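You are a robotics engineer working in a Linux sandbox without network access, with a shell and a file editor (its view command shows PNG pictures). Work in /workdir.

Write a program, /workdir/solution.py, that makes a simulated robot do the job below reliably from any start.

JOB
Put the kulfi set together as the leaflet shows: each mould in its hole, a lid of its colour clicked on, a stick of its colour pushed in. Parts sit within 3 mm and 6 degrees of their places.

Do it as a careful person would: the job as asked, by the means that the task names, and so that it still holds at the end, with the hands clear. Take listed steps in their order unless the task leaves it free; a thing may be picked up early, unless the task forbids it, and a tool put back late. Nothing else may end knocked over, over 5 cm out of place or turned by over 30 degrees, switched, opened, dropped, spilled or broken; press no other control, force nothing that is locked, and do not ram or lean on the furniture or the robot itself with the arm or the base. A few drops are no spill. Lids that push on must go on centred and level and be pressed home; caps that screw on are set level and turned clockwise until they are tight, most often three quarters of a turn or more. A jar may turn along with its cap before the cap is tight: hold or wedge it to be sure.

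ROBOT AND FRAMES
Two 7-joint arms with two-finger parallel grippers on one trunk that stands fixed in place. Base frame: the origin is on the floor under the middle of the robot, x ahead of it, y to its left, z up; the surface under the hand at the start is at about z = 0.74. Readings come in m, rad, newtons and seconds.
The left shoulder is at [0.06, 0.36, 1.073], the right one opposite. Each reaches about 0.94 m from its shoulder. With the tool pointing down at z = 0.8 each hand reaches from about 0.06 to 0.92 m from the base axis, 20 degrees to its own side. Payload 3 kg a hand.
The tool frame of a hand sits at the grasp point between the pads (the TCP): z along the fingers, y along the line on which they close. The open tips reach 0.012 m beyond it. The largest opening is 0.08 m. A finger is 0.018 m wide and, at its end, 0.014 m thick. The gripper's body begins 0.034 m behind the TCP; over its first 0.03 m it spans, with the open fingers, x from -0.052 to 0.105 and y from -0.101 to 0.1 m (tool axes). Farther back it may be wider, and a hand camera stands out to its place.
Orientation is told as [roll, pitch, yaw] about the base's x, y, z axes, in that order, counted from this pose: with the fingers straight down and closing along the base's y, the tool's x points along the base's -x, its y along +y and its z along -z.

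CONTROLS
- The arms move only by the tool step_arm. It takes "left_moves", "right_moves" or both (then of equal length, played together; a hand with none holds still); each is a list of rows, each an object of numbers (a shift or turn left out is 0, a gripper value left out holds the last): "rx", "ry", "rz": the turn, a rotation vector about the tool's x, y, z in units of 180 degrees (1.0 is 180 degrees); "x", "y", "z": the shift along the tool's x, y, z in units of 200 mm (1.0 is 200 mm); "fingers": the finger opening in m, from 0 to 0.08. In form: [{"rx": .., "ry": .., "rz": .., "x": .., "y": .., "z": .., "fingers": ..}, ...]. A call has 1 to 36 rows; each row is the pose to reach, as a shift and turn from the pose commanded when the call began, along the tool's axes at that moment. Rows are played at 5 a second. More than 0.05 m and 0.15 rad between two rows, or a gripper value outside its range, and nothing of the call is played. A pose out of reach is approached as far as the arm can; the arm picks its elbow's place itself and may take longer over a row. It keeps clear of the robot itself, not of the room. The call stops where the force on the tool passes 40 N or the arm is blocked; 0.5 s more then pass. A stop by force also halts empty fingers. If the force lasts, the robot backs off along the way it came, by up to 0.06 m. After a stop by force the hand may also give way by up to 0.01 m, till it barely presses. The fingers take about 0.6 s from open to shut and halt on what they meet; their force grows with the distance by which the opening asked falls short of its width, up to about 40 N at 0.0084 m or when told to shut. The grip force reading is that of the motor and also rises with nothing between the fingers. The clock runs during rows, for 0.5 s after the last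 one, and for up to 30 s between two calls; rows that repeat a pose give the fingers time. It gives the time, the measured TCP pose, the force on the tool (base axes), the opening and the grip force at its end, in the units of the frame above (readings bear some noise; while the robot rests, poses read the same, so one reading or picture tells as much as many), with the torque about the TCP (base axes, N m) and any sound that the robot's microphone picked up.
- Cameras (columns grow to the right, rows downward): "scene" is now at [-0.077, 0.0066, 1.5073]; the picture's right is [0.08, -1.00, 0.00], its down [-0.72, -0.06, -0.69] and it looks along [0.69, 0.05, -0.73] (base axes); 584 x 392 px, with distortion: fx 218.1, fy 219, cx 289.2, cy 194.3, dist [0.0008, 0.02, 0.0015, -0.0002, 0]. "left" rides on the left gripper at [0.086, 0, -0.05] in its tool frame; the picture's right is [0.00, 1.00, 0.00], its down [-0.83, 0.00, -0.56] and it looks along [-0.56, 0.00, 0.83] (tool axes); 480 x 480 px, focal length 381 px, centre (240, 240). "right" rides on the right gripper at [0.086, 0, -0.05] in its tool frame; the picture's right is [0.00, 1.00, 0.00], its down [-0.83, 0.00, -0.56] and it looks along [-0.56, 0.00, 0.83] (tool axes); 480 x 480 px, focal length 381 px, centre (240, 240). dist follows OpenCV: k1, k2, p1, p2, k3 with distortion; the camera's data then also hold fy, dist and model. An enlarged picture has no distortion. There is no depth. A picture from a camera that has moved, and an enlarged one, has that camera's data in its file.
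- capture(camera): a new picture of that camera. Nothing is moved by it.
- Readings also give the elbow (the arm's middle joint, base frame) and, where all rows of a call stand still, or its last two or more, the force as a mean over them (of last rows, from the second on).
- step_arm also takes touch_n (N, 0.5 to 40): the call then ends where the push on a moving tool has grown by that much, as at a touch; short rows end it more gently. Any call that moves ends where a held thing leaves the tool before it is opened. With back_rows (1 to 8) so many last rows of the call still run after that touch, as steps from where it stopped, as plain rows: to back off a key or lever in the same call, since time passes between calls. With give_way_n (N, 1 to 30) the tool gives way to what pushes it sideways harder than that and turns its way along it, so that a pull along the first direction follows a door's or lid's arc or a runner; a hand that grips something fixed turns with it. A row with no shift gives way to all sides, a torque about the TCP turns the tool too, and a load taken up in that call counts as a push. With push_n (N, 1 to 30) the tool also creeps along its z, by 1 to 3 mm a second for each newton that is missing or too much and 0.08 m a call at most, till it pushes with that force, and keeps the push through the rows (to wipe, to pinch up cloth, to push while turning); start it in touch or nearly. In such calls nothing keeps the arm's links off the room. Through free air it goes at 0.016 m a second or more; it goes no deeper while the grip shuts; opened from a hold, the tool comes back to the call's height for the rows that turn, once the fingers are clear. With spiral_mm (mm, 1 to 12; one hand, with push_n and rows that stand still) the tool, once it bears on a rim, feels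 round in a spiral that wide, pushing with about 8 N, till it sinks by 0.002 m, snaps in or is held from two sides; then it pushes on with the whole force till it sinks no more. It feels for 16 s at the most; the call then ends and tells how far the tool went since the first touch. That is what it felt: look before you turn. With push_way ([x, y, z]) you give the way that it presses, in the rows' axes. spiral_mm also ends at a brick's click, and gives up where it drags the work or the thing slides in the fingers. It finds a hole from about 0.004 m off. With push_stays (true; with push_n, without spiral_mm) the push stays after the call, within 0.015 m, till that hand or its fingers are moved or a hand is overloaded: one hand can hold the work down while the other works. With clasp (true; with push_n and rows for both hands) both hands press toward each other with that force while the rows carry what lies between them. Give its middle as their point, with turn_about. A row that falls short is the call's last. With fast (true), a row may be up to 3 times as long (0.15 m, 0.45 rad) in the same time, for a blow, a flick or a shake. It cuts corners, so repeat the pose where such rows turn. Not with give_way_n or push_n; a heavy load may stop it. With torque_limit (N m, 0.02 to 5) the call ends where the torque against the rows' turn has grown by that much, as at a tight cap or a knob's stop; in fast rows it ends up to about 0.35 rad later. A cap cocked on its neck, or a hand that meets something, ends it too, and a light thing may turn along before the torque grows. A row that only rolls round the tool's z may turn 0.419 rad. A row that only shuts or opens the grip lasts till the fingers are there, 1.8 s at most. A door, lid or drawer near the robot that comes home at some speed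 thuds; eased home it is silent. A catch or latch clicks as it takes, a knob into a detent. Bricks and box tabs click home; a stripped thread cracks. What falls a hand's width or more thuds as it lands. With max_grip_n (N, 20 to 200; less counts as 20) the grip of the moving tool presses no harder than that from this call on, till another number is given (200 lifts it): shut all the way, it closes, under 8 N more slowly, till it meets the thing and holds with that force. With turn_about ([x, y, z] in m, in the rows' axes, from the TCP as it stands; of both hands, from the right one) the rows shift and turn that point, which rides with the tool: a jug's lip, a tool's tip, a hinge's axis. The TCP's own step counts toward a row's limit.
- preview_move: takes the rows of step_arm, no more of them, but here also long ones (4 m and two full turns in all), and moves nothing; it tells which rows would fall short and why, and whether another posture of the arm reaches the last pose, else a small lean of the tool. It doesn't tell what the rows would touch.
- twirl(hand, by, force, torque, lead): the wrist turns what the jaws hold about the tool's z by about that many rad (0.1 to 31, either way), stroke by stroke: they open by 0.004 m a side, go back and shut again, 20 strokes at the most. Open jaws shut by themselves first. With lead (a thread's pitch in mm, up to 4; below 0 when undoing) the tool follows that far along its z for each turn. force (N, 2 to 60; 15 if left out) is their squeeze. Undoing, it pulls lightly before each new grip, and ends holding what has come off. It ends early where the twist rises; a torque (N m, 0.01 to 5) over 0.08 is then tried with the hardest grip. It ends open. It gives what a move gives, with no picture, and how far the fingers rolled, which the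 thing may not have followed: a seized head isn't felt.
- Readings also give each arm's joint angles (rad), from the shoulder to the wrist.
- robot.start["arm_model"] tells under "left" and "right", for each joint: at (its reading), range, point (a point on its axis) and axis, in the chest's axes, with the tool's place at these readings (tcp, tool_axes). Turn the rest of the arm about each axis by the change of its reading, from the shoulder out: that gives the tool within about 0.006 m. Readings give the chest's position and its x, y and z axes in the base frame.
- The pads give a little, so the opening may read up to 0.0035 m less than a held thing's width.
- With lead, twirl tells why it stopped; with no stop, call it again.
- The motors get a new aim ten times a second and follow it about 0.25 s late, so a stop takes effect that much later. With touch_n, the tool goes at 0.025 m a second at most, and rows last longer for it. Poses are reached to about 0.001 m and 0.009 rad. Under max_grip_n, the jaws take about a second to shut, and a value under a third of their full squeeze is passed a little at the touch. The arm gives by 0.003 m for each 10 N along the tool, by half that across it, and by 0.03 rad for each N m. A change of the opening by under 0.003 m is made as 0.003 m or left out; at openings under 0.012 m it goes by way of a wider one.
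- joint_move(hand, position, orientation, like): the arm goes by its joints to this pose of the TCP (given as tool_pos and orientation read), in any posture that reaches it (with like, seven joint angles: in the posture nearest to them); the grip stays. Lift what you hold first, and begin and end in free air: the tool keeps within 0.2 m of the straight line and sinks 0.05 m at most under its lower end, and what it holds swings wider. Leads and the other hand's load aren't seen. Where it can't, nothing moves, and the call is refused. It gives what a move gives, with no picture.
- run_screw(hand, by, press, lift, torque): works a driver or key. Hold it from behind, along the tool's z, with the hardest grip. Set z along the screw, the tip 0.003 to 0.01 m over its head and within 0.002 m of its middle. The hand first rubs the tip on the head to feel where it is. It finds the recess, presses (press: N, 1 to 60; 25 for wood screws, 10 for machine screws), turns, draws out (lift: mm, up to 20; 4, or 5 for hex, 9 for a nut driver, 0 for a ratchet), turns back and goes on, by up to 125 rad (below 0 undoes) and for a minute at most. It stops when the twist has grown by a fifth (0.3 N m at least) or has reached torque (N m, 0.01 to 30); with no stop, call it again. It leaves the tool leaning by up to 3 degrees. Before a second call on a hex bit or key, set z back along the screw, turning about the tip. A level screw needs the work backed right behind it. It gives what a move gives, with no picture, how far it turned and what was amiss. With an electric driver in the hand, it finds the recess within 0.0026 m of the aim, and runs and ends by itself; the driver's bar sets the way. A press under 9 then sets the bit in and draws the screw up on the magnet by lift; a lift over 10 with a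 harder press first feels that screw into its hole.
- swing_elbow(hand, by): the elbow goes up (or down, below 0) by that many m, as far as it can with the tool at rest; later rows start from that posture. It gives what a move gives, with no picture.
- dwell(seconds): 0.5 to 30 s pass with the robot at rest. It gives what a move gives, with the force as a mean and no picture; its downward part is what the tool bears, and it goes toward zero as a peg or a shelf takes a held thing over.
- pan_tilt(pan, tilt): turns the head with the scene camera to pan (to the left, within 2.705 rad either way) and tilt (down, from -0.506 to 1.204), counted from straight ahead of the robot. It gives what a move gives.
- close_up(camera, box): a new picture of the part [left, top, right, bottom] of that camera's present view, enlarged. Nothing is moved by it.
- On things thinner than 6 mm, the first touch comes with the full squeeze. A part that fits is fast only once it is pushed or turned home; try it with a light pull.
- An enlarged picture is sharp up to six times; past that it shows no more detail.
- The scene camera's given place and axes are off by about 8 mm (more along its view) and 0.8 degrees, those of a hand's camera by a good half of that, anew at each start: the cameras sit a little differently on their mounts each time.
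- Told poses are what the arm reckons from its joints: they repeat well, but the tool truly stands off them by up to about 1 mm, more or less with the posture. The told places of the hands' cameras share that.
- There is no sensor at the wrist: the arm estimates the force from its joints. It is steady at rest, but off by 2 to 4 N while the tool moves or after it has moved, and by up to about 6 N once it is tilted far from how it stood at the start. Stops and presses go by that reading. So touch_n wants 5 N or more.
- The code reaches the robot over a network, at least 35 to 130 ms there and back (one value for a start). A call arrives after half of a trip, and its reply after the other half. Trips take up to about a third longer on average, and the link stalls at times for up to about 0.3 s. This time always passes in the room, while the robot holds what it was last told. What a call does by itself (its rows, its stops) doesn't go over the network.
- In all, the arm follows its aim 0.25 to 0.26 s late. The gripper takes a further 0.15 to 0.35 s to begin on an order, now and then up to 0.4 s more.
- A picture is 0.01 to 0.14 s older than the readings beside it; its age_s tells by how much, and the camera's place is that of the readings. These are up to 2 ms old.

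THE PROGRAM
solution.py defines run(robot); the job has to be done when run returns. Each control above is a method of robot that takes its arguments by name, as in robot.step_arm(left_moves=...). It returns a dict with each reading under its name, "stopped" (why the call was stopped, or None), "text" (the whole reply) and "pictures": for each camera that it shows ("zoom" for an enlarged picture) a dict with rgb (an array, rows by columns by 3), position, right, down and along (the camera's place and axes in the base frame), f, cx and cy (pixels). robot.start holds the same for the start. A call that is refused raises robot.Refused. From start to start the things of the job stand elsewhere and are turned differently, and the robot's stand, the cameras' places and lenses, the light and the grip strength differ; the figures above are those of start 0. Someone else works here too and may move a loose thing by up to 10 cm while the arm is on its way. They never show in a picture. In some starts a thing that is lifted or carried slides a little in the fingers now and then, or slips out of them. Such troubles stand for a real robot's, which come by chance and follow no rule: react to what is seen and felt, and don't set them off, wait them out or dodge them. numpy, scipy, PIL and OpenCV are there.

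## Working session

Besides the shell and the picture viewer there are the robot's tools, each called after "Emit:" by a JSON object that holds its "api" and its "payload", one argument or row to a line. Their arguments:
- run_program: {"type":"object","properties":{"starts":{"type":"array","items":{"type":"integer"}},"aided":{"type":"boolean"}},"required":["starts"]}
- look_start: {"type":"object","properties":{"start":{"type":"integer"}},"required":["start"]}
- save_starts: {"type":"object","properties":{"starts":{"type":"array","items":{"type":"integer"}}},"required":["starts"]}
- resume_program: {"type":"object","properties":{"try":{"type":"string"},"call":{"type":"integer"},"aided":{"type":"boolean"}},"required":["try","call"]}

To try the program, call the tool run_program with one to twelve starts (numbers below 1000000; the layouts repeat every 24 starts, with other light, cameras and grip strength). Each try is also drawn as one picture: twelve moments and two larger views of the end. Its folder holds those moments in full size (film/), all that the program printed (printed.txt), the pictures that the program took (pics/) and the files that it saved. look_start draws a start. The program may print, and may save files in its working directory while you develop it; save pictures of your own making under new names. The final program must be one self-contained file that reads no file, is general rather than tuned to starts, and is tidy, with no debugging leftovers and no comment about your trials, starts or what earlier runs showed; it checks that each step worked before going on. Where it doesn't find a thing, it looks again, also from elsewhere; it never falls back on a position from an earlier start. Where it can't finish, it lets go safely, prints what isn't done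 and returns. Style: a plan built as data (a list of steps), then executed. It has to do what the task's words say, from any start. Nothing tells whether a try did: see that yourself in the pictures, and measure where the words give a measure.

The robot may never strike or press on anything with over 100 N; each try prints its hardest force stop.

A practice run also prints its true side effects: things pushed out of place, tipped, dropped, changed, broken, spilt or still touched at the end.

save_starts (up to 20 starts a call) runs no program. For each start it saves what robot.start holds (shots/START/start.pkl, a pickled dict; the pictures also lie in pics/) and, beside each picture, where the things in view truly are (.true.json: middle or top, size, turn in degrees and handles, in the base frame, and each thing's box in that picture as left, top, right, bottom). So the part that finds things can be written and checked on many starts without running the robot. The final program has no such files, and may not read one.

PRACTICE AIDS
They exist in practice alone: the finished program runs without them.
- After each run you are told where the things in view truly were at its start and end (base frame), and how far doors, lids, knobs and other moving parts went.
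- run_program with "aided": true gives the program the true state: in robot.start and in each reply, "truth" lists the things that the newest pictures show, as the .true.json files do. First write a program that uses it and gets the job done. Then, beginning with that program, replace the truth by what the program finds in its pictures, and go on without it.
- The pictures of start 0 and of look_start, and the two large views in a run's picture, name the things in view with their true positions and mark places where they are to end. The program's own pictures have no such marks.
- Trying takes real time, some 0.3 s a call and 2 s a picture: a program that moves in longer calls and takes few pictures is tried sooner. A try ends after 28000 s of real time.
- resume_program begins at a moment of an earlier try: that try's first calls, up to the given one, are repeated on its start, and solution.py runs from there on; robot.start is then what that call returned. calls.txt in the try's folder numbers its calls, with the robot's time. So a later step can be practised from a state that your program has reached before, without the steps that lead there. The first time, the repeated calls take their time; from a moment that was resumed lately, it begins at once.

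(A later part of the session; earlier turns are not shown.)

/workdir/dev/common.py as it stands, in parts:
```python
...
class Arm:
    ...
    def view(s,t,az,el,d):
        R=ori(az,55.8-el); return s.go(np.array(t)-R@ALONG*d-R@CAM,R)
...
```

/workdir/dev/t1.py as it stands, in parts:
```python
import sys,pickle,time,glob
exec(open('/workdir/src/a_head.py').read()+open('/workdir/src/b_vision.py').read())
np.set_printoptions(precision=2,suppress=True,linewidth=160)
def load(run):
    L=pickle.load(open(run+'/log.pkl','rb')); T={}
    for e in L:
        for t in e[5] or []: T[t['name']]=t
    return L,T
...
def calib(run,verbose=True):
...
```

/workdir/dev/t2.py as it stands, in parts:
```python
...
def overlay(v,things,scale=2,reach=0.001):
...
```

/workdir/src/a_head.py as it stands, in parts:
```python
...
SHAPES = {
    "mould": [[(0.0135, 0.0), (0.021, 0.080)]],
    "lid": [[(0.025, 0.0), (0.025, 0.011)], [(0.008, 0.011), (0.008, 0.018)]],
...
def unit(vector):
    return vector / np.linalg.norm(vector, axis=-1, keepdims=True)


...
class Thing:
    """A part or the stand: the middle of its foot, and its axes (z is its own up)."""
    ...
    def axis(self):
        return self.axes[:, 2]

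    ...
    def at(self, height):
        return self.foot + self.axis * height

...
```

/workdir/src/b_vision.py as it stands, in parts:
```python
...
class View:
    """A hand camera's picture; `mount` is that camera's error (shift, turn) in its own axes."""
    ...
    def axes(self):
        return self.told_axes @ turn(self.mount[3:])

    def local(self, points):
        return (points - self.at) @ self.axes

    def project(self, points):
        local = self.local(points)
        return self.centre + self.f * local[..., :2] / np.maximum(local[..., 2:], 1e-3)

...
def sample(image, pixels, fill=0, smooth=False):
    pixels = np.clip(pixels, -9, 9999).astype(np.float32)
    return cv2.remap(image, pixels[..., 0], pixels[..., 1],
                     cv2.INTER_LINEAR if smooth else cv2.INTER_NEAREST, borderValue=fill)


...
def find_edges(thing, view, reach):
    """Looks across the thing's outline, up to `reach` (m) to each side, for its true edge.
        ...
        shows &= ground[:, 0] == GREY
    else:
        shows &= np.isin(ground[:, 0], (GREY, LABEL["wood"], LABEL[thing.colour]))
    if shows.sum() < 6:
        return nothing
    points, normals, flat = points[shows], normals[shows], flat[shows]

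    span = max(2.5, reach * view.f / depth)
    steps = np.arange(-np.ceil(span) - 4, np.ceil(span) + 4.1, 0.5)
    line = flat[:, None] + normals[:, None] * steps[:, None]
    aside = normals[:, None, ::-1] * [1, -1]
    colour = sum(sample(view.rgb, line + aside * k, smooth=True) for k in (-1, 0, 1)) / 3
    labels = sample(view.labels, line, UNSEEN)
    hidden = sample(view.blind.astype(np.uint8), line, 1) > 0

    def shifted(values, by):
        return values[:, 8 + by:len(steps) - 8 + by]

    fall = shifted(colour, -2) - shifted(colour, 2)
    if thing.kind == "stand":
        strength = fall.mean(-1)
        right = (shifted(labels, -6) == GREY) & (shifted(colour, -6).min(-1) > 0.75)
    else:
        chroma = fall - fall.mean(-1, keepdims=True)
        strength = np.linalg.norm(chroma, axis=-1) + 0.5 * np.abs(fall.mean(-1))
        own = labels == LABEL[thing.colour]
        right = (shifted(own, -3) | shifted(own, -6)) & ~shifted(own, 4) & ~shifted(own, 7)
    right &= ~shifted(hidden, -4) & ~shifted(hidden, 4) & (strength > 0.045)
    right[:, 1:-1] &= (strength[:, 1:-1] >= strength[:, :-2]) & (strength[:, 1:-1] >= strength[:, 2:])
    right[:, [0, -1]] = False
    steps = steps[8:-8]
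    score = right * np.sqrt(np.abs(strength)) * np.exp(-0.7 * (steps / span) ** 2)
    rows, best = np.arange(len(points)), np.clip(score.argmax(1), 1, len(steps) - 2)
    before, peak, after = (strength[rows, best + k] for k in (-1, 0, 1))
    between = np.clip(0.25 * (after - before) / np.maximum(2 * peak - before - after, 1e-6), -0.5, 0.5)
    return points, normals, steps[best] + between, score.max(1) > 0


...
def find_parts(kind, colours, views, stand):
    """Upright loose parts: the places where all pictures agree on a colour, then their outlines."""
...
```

View /workdir/dev/v.png

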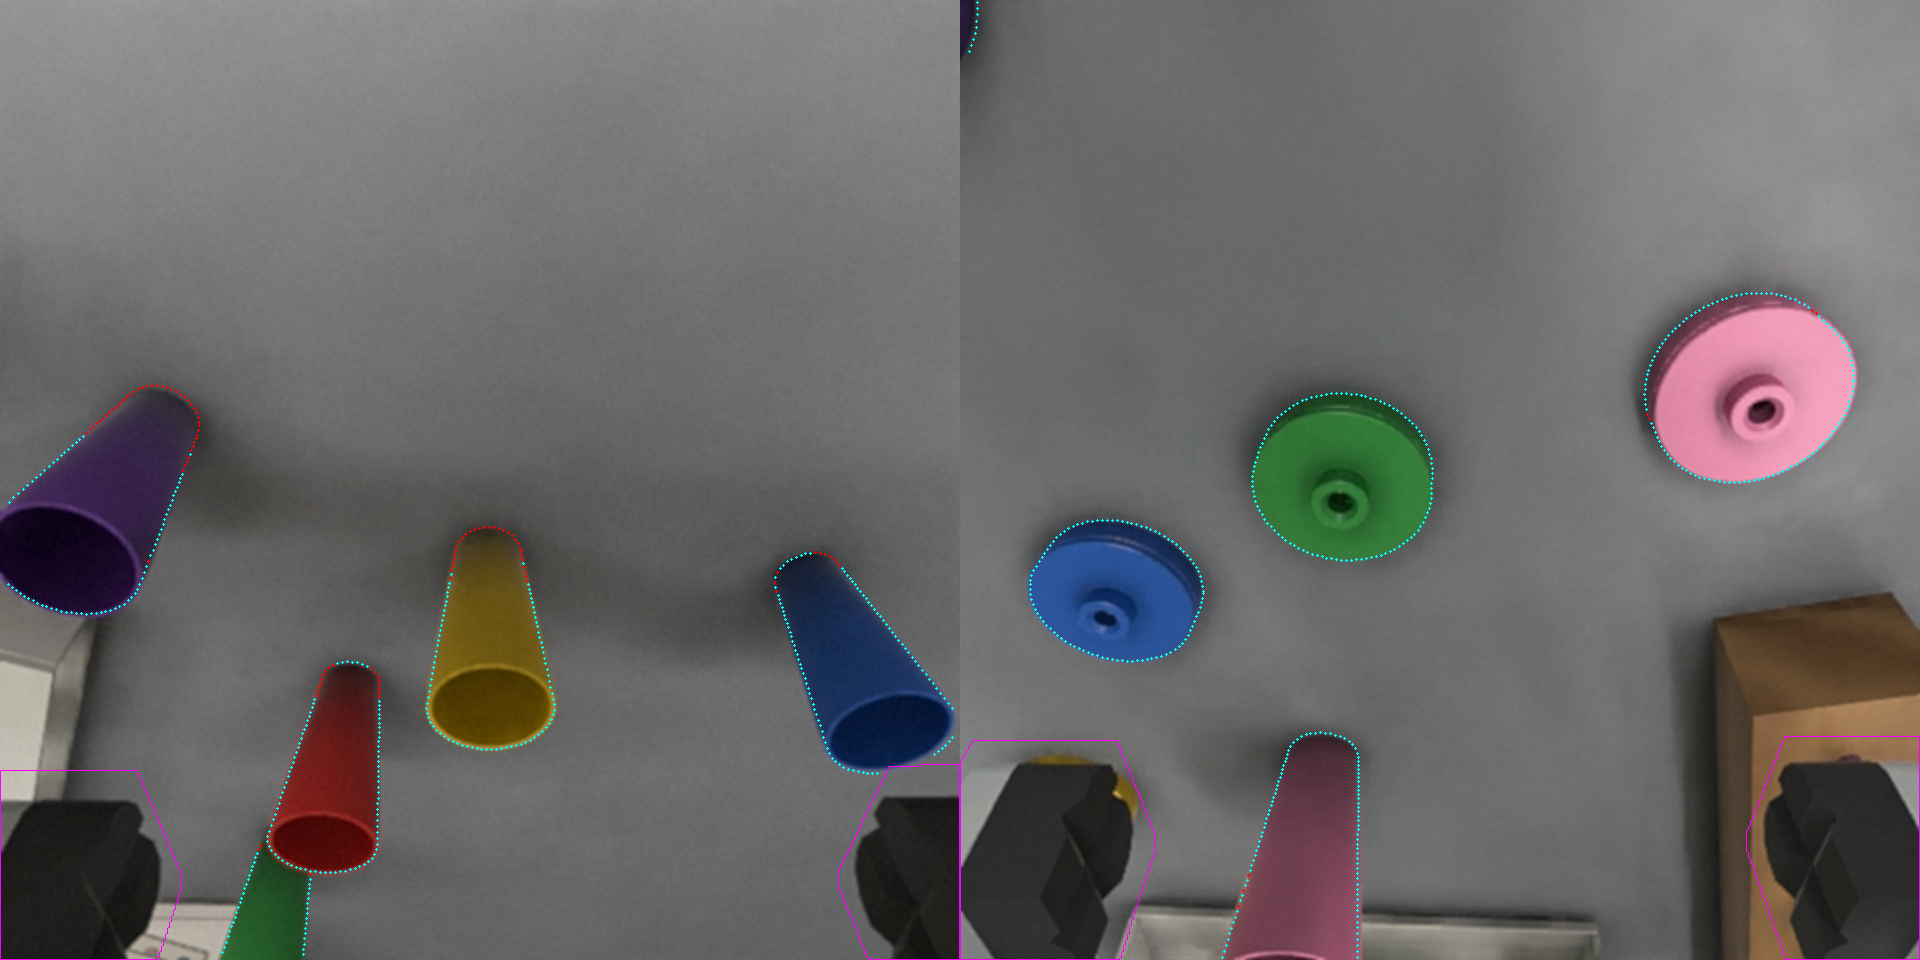

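```bash
cd /workdir; sed -i 's/"mould": \[\[(0.0135, 0.0), (0.021, 0.080)\]\]/"mould": [[(0.013, 0.0), (0.021, 0.073), (0.021, 0.080)]]/' src/a_head.py
cat > dev/t3.py <<'E'
exec(open('/workdir/dev/t2.py').read().rsplit("if __name__",1)[0])
L,T,M,S,C,things=calib('runs/008_start0',False)
for h,vs in (('left',C[:6]),('right',C[6:])): fit(things,vs,standing,(0.003,0.0015,0.001,0.001),mounts=True); print(M[h][:3]*1e3,np.degrees(M[h][3:]))
def prof(t,v,bin):
    P,nn,o,ok=find_edges(t,v,0.0008); loc=(P-t.foot)@t.axes; d=v.local(P)[:,2]; oo=o*d/v.f*1e3
    key=np.round(loc[:,2]*1e3/bin)*bin
    print('     ',[(float(k),int((ok&(key==k)).sum()),round(float(np.median(oo[ok&(key==k)])),2)) for k in np.unique(key[ok])])
ims=[]
for run,items in (('006',[('lid_held','lid','red',.0135,.049),('stick_held','stick','pink',.077,.012),('stick_held2_z','stick','pink',.077,.012)]),('007',[('m_held','mould','green',.072,.04),('l_over','lid','green',.0128,.049),('s_over','stick','green',.077,.012)])):
    G={e[0]:e for e in pickle.load(open(f'runs/{run}_start0/log.pkl','rb'))}
    for tag,kind,col,h,gap in items:
        e=G[tag]; v=View(e[2],M[e[1]],gap)
        t=Thing(kind,col,v.tool_at+v.tool_axes[:,2]*h,v.tool_axes@np.diag([-1.,1,-1]))
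        t=fit([t],[v],[.004,.002,.004,.03,.15,0],frame=v.tool_axes)[0]
        print(tag,'grip pt',(t.at(h)-v.tool_at)@v.tool_axes*1e3,'foot',(t.foot-v.tool_at)@v.tool_axes*1e3,'axis deg',np.degrees(t.axis@v.tool_axes)[:2],'sup %.2f'%t.support,'world foot',t.foot*1e3); prof(t,v,{'lid':3.6,'stick':8,'mould':10}[kind])
        ims.append(overlay(v,[t],1))
for tag,kind,z in (('m_after','mould',.748),('m_after_z','mould',.748),('l_after','lid',.820),('l_after_z','lid',.820)):
    e=G[tag]; v=View(e[2],M[e[1]],.06)
    for sz in (0,0.003):
        t=fit([Thing(kind,'green',np.array([.646,.03,z]))],[v],[.01,.01,sz,0,0,0])[0]; print(tag,t.foot*1e3,t.support)
    prof(t,v,{'lid':3.6,'stick':8,'mould':10}[kind])
    if tag.endswith('r'): ims.append(overlay(v,[t],1))
cv2.imwrite('dev/v.png',np.vstack([np.hstack(ims[:4]),np.hstack(ims[4:8])]))
E
python3 dev/t3.py
```

```text
[ 0.2  -1.23 -4.33] [-0.35  0.35  0.3 ]
[ 1.49 -0.89 -4.29] [-0.56 -0.14 -0.39]
lid_held grip pt [ 0.95 -0.12  0.45] foot [ 1.04 -0.1  13.95] axis deg [-0.39 -0.1 ] sup 0.89 world foot [ 648.46 -174.54  986.41]
      [(-0.0, 57, 0.0), (10.8, 51, 0.01)]
stick_held grip pt [ 3.31 -0.01 -0.21] foot [ 1.13  0.18 76.76] axis deg [ 1.62 -0.14] sup 0.91 world foot [506.24  16.53 843.68]
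      [(-0.0, 9, 0.03), (8.0, 13, 0.12), (16.0, 13, 0.14), (24.0, 12, 0.13), (32.0, 12, 0.08), (40.0, 12, -0.03), (48.0, 12, -0.03), (56.0, 13, 0.01), (88.0, 7, 0.03)]
stick_held2_z grip pt [ 4.31 -0.01 -1.16] foot [ 1.76  0.12 75.79] axis deg [ 1.9 -0.1] sup 0.89 world foot [578.26 -51.03 974.69]
      [(0.0, 13, -0.01), (8.0, 21, 0.02), (16.0, 18, 0.07), (24.0, 20, 0.09), (32.0, 18, 0.08), (40.0, 20, 0.06), (48.0, 18, 0.03), (56.0, 16, -0.0)]
m_held grip pt [0.48 0.04 1.04] foot [-2.74  1.16 72.96] axis deg [ 2.56 -0.89] sup 0.23 world foot [551.94 481.5  857.46]
      [(30.0, 1, 0.06), (40.0, 4, 0.03), (50.0, 4, 0.05), (60.0, 3, -0.07), (80.0, 6, -0.02)]
l_over grip pt [1.02 0.23 0.19] foot [ 0.87  0.14 12.99] axis deg [0.67 0.41] sup 0.50 world foot [645.49  28.9  840.29]
      [(-0.0, 9, -0.01), (10.8, 51, 0.0)]
s_over grip pt [ 4.3  -0.07 -0.57] foot [-1.55 -0.59 76.21] axis deg [4.35 0.38] sup 0.70 world foot [646.3   30.18 846.88]
      [(16.0, 11, -0.03), (24.0, 12, -0.07), (32.0, 12, -0.11), (40.0, 12, -0.17), (48.0, 10, -0.16), (56.0, 12, 0.04), (88.0, 8, 0.03)]
m_after [645.01  30.52 748.  ] 0.5390070921985816
m_after [644.88  30.64 748.25] 0.5390070921985816
      [(70.0, 13, -0.29), (80.0, 63, 0.01)]
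m_after_z [644.89  30.7  748.  ] 0.5235294117647059
m_after_z [644.62  30.98 748.52] 0.5117647058823529
      [(70.0, 7, -0.5), (80.0, 78, 0.01)]
l_after [644.47  28.4  820.  ] 0.8089171974522293
l_after [644.33  28.26 820.3 ] 0.802547770700637
      [(-0.0, 40, -0.05), (3.6, 4, -0.07), (7.2, 4, 0.08), (10.8, 78, 0.01)]
l_after_z [644.46  28.28 820.  ] 0.8
l_after_z [644.39  28.22 820.15] 0.7941176470588235
      [(-0.0, 40, -0.04), (3.6, 4, -0.13), (7.2, 4, 0.12), (10.8, 85, -0.0)]
```

View /workdir/dev/v.png

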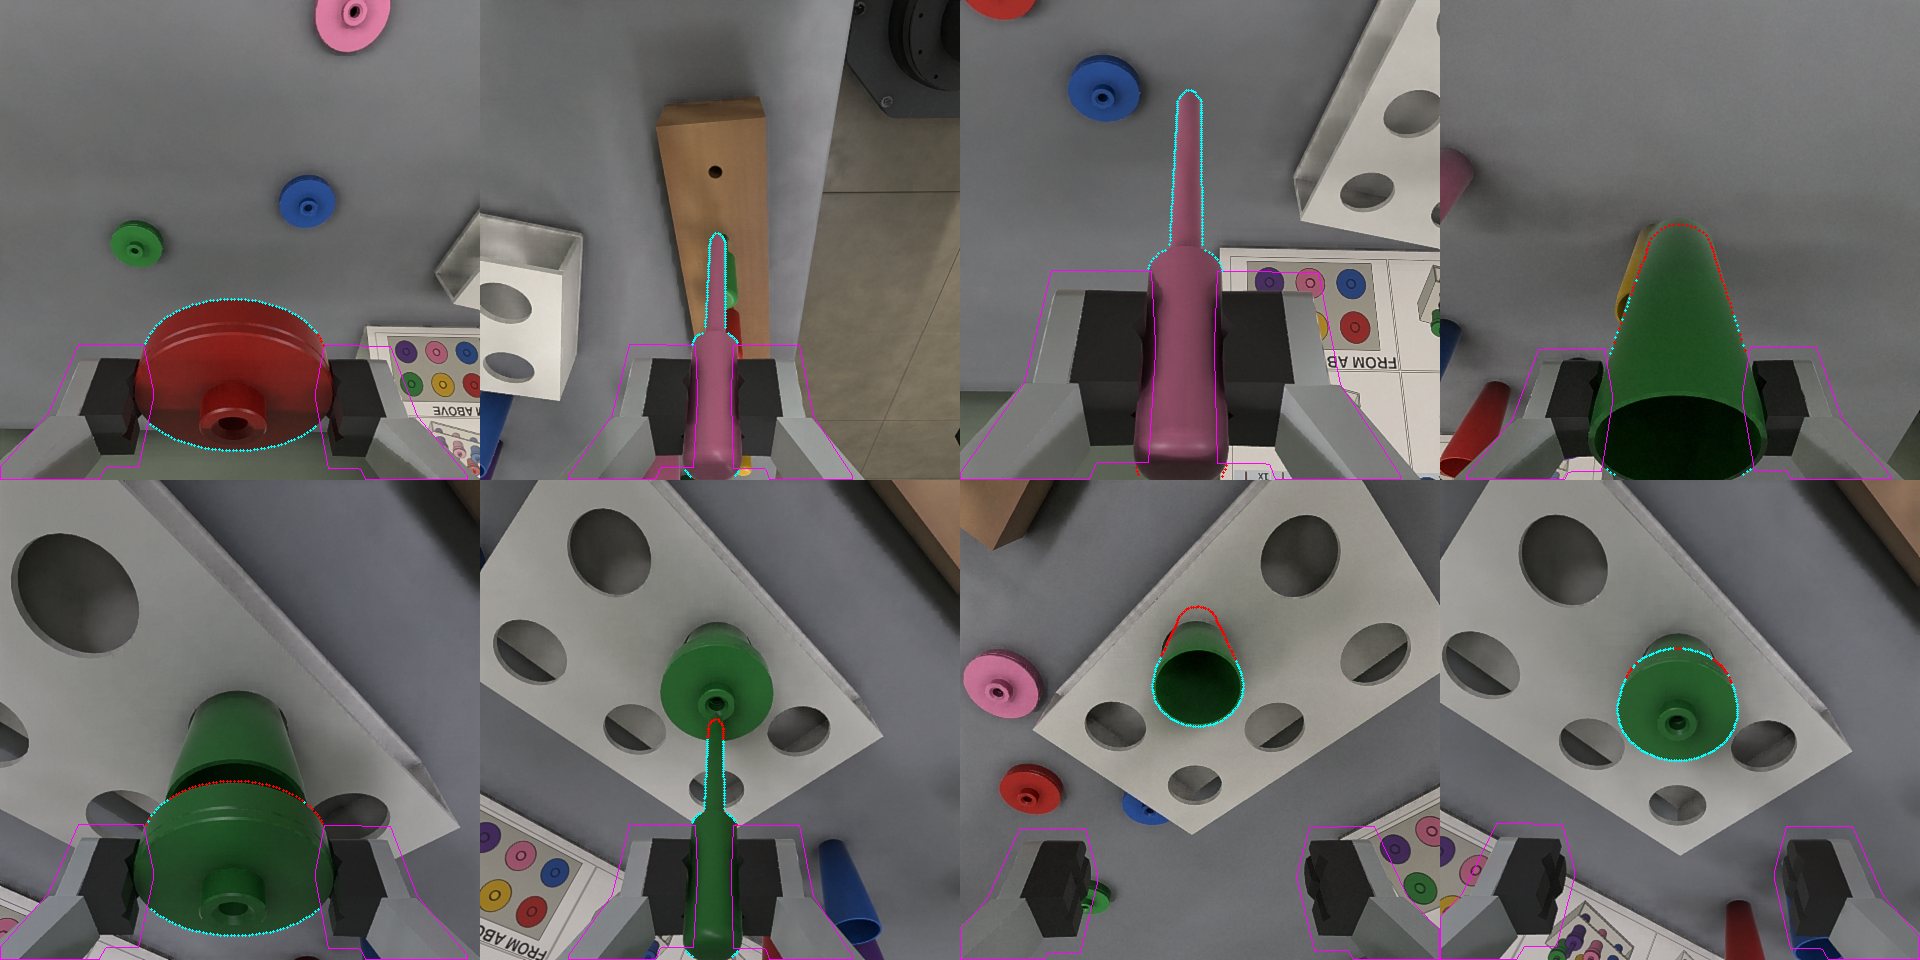

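```bash
cd /workdir; python3 - <<'E'
s=open('src/b_vision.py').read()
s=s.replace('''    steps = np.arange(-np.ceil(span) - 4, np.ceil(span) + 4.1, 0.5)
''','''    pad = max(8, round(0.008 * view.f / depth))   # in half pixels
    steps = np.arange(-2 * np.ceil(span) - pad, 2 * np.ceil(span) + pad + 1) / 2
''')
s=s.replace("values[:, 8 + by:len(steps) - 8 + by]","values[:, pad + by:len(steps) - pad + by]").replace("steps = steps[8:-8]","steps = steps[pad:-pad]")
s=s.replace('''        right = (shifted(own, -3) | shifted(own, -6)) & ~shifted(own, 4) & ~shifted(own, 7)
''','''        # A mould's glossy wall turns grey toward its outline, so its colour may lie farther in.
        depths = (3, 6, pad // 2, pad) if thing.kind == "mould" else (3, 6)
        right = np.any([shifted(own, -by) for by in depths], axis=0) & ~shifted(own, 4) & ~shifted(own, 7)
''')
s=s.replace("(strength > 0.045)","(strength > 0.035)")
open('src/b_vision.py','w').write(s)
E
python3 dev/t3.py | grep -A1 -E "^m_|^\["
cat > dev/t4.py <<'E'
exec(open('/workdir/dev/t2.py').read().rsplit("if __name__",1)[0])
def tri(vs,ps):
    A=np.zeros((3,3));b=np.zeros(3)
    for v,p in zip(vs,ps):
        d=unit(v.axes@np.r_[(np.array(p)-v.centre)/v.f,1]); Pm=np.eye(3)-np.outer(d,d); A+=Pm;b+=Pm@v.at
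    return np.linalg.solve(A,b)
def panel(view):
    blobs={}
    for colour in COLOURS:
        blobs[colour]=[]
        mask=cv2.morphologyEx(np.uint8(view.labels==LABEL[colour]),cv2.MORPH_CLOSE,np.ones((3,3)))
        for c in cv2.findContours(mask,cv2.RETR_EXTERNAL,cv2.CHAIN_APPROX_NONE)[0]:
            a=cv2.contourArea(c)
            if a>60 and not view.blind[c[:,0,1],c[:,0,0]].any():
                ce,ax,_=cv2.fitEllipse(c)
                if abs(a/(np.pi/4*ax[0]*ax[1])-1)<0.04: blobs[colour].append((np.array(ce),a))
    for c0,a0 in blobs['yellow']:
        six=[min(blobs[c],key=lambda b:np.linalg.norm(b[0]-c0),default=None) for c in ['red','yellow','green','blue','pink','purple']]
        if all(b is not None and 0.5<b[1]/a0<2 and np.linalg.norm(b[0]-c0)<4*np.sqrt(a0) for b in six): return np.array([b[0] for b in six])
np.set_printoptions(precision=4)
for n,run in enumerate(sys.argv[1:]):
    L,T,M,S,C,things=calib(run,False)
    F=[(v,panel(v)) for v in S+C]; F=[f for f in F if f[1] is not None]; print(run,len(F))
    if len(F)>1:
        P=np.array([tri([f[0] for f in F],[f[1][i] for f in F]) for i in range(6)])
        ex=(P[2]+P[5]-P[0]-P[3])/4; up=(P[:3]-P[3:]).mean(0)
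        print(P.mean(0),'ex',ex,np.linalg.norm(ex),'up',up,np.linalg.norm(up),np.degrees(np.arccos(unit(up)[2])))
        if n==0:
            o=P.mean(0); ex=unit(ex); up=unit(up); g=np.mgrid[0.25:-0.08:-0.001,-0.36:0.12:0.001]
            X=o+g[0][...,None]*up+g[1][...,None]*ex
            sc=L[-1][2]; G={e[0]:e for e in pickle.load(open('runs/007_start0/log.pkl','rb'))}
            v=View(G['side'][2],M['left'],.06)
            a=np.uint8(np.clip(sample(v.rgb,v.project(X),smooth=True)*110,0,255))
    if n==0:
        sk=find_parts('stick',COLOURS,S,things[0]); c=np.mean([s.foot for s in sk.values()],0); d=unit(sk['yellow'].foot-sk['pink'].foot); e=np.cross(UP,d)
        outs=[]
        for z in (.765,.77,.775):
            g=np.mgrid[-.055:.055:.001,-.2:.2:.001]; X=c*[1,1,0]+UP*z+g[0][...,None]*e+g[1][...,None]*d
            outs.append(np.uint8(np.clip(np.mean([sample(v.rgb,v.project(X),smooth=True) for v in (S[0],S[1],S[5])],0)*110,0,255)))
        im=np.hstack([a,np.vstack(outs)[:a.shape[0]]]); im=cv2.resize(im[...,::-1],None,fx=2,fy=2); cv2.imwrite('dev/v.png',im)
E
python3 dev/t4.py runs/008_start*
```

```text
[ 0.19 -1.2  -4.22] [-0.35  0.36  0.32]
[ 1.49 -0.89 -4.29] [-0.56 -0.14 -0.39]
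lid_held grip pt [ 0.95 -0.12  0.45] foot [ 1.04 -0.1  13.95] axis deg [-0.39 -0.1 ] sup 0.89 world foot [ 648.45 -174.54  986.41]
--
m_held grip pt [-0.99  0.03  0.8 ] foot [ 2.14  0.87 72.73] axis deg [-2.49 -0.67] sup 0.53 world foot [547.07 481.22 857.72]
      [(20.0, 9, -0.04), (30.0, 11, 0.07), (40.0, 11, 0.02), (50.0, 11, -0.01), (60.0, 2, 0.02), (80.0, 7, 0.01)]
--
m_after [645.06  30.49 748.  ] 0.5957446808510638
m_after [645.06  30.5  748.02] 0.5957446808510638
      [(50.0, 1, -0.27), (60.0, 6, -0.23), (70.0, 14, -0.29), (80.0, 63, 0.01)]
m_after_z [644.93  30.71 748.  ] 0.5823529411764706
m_after_z [644.57  31.07 748.71] 0.5823529411764706
      [(60.0, 6, 0.06), (70.0, 15, 0.04), (80.0, 78, 0.0)]
runs/008_start0 3
[0.9202 0.0497 0.7806] ex [-0.0005 -0.0346  0.0001] 0.03465187648084345 up [ 0.0174 -0.0001  0.0301] 0.03473270079847299 29.97486974578591
runs/008_start1 2
[ 0.9703 -0.0619  0.782 ] ex [-0.0008 -0.0345  0.    ] 0.03447609104521975 up [ 0.0178 -0.0005  0.0294] 0.0343787600657553 31.21109523616592
runs/008_start2 4
[ 0.9369 -0.055   0.7846] ex [ 0.0001 -0.0344  0.    ] 0.03437245074472044 up [0.0172 0.     0.0298] 0.0343595207977867 29.95308590122214
runs/008_start3 3
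[ 0.9194 -0.162   0.7851] ex [-0.0018 -0.0343  0.    ] 0.03435095707011063 up [ 0.0172 -0.0009  0.0297] 0.03436573804918079 30.100062683575036
```

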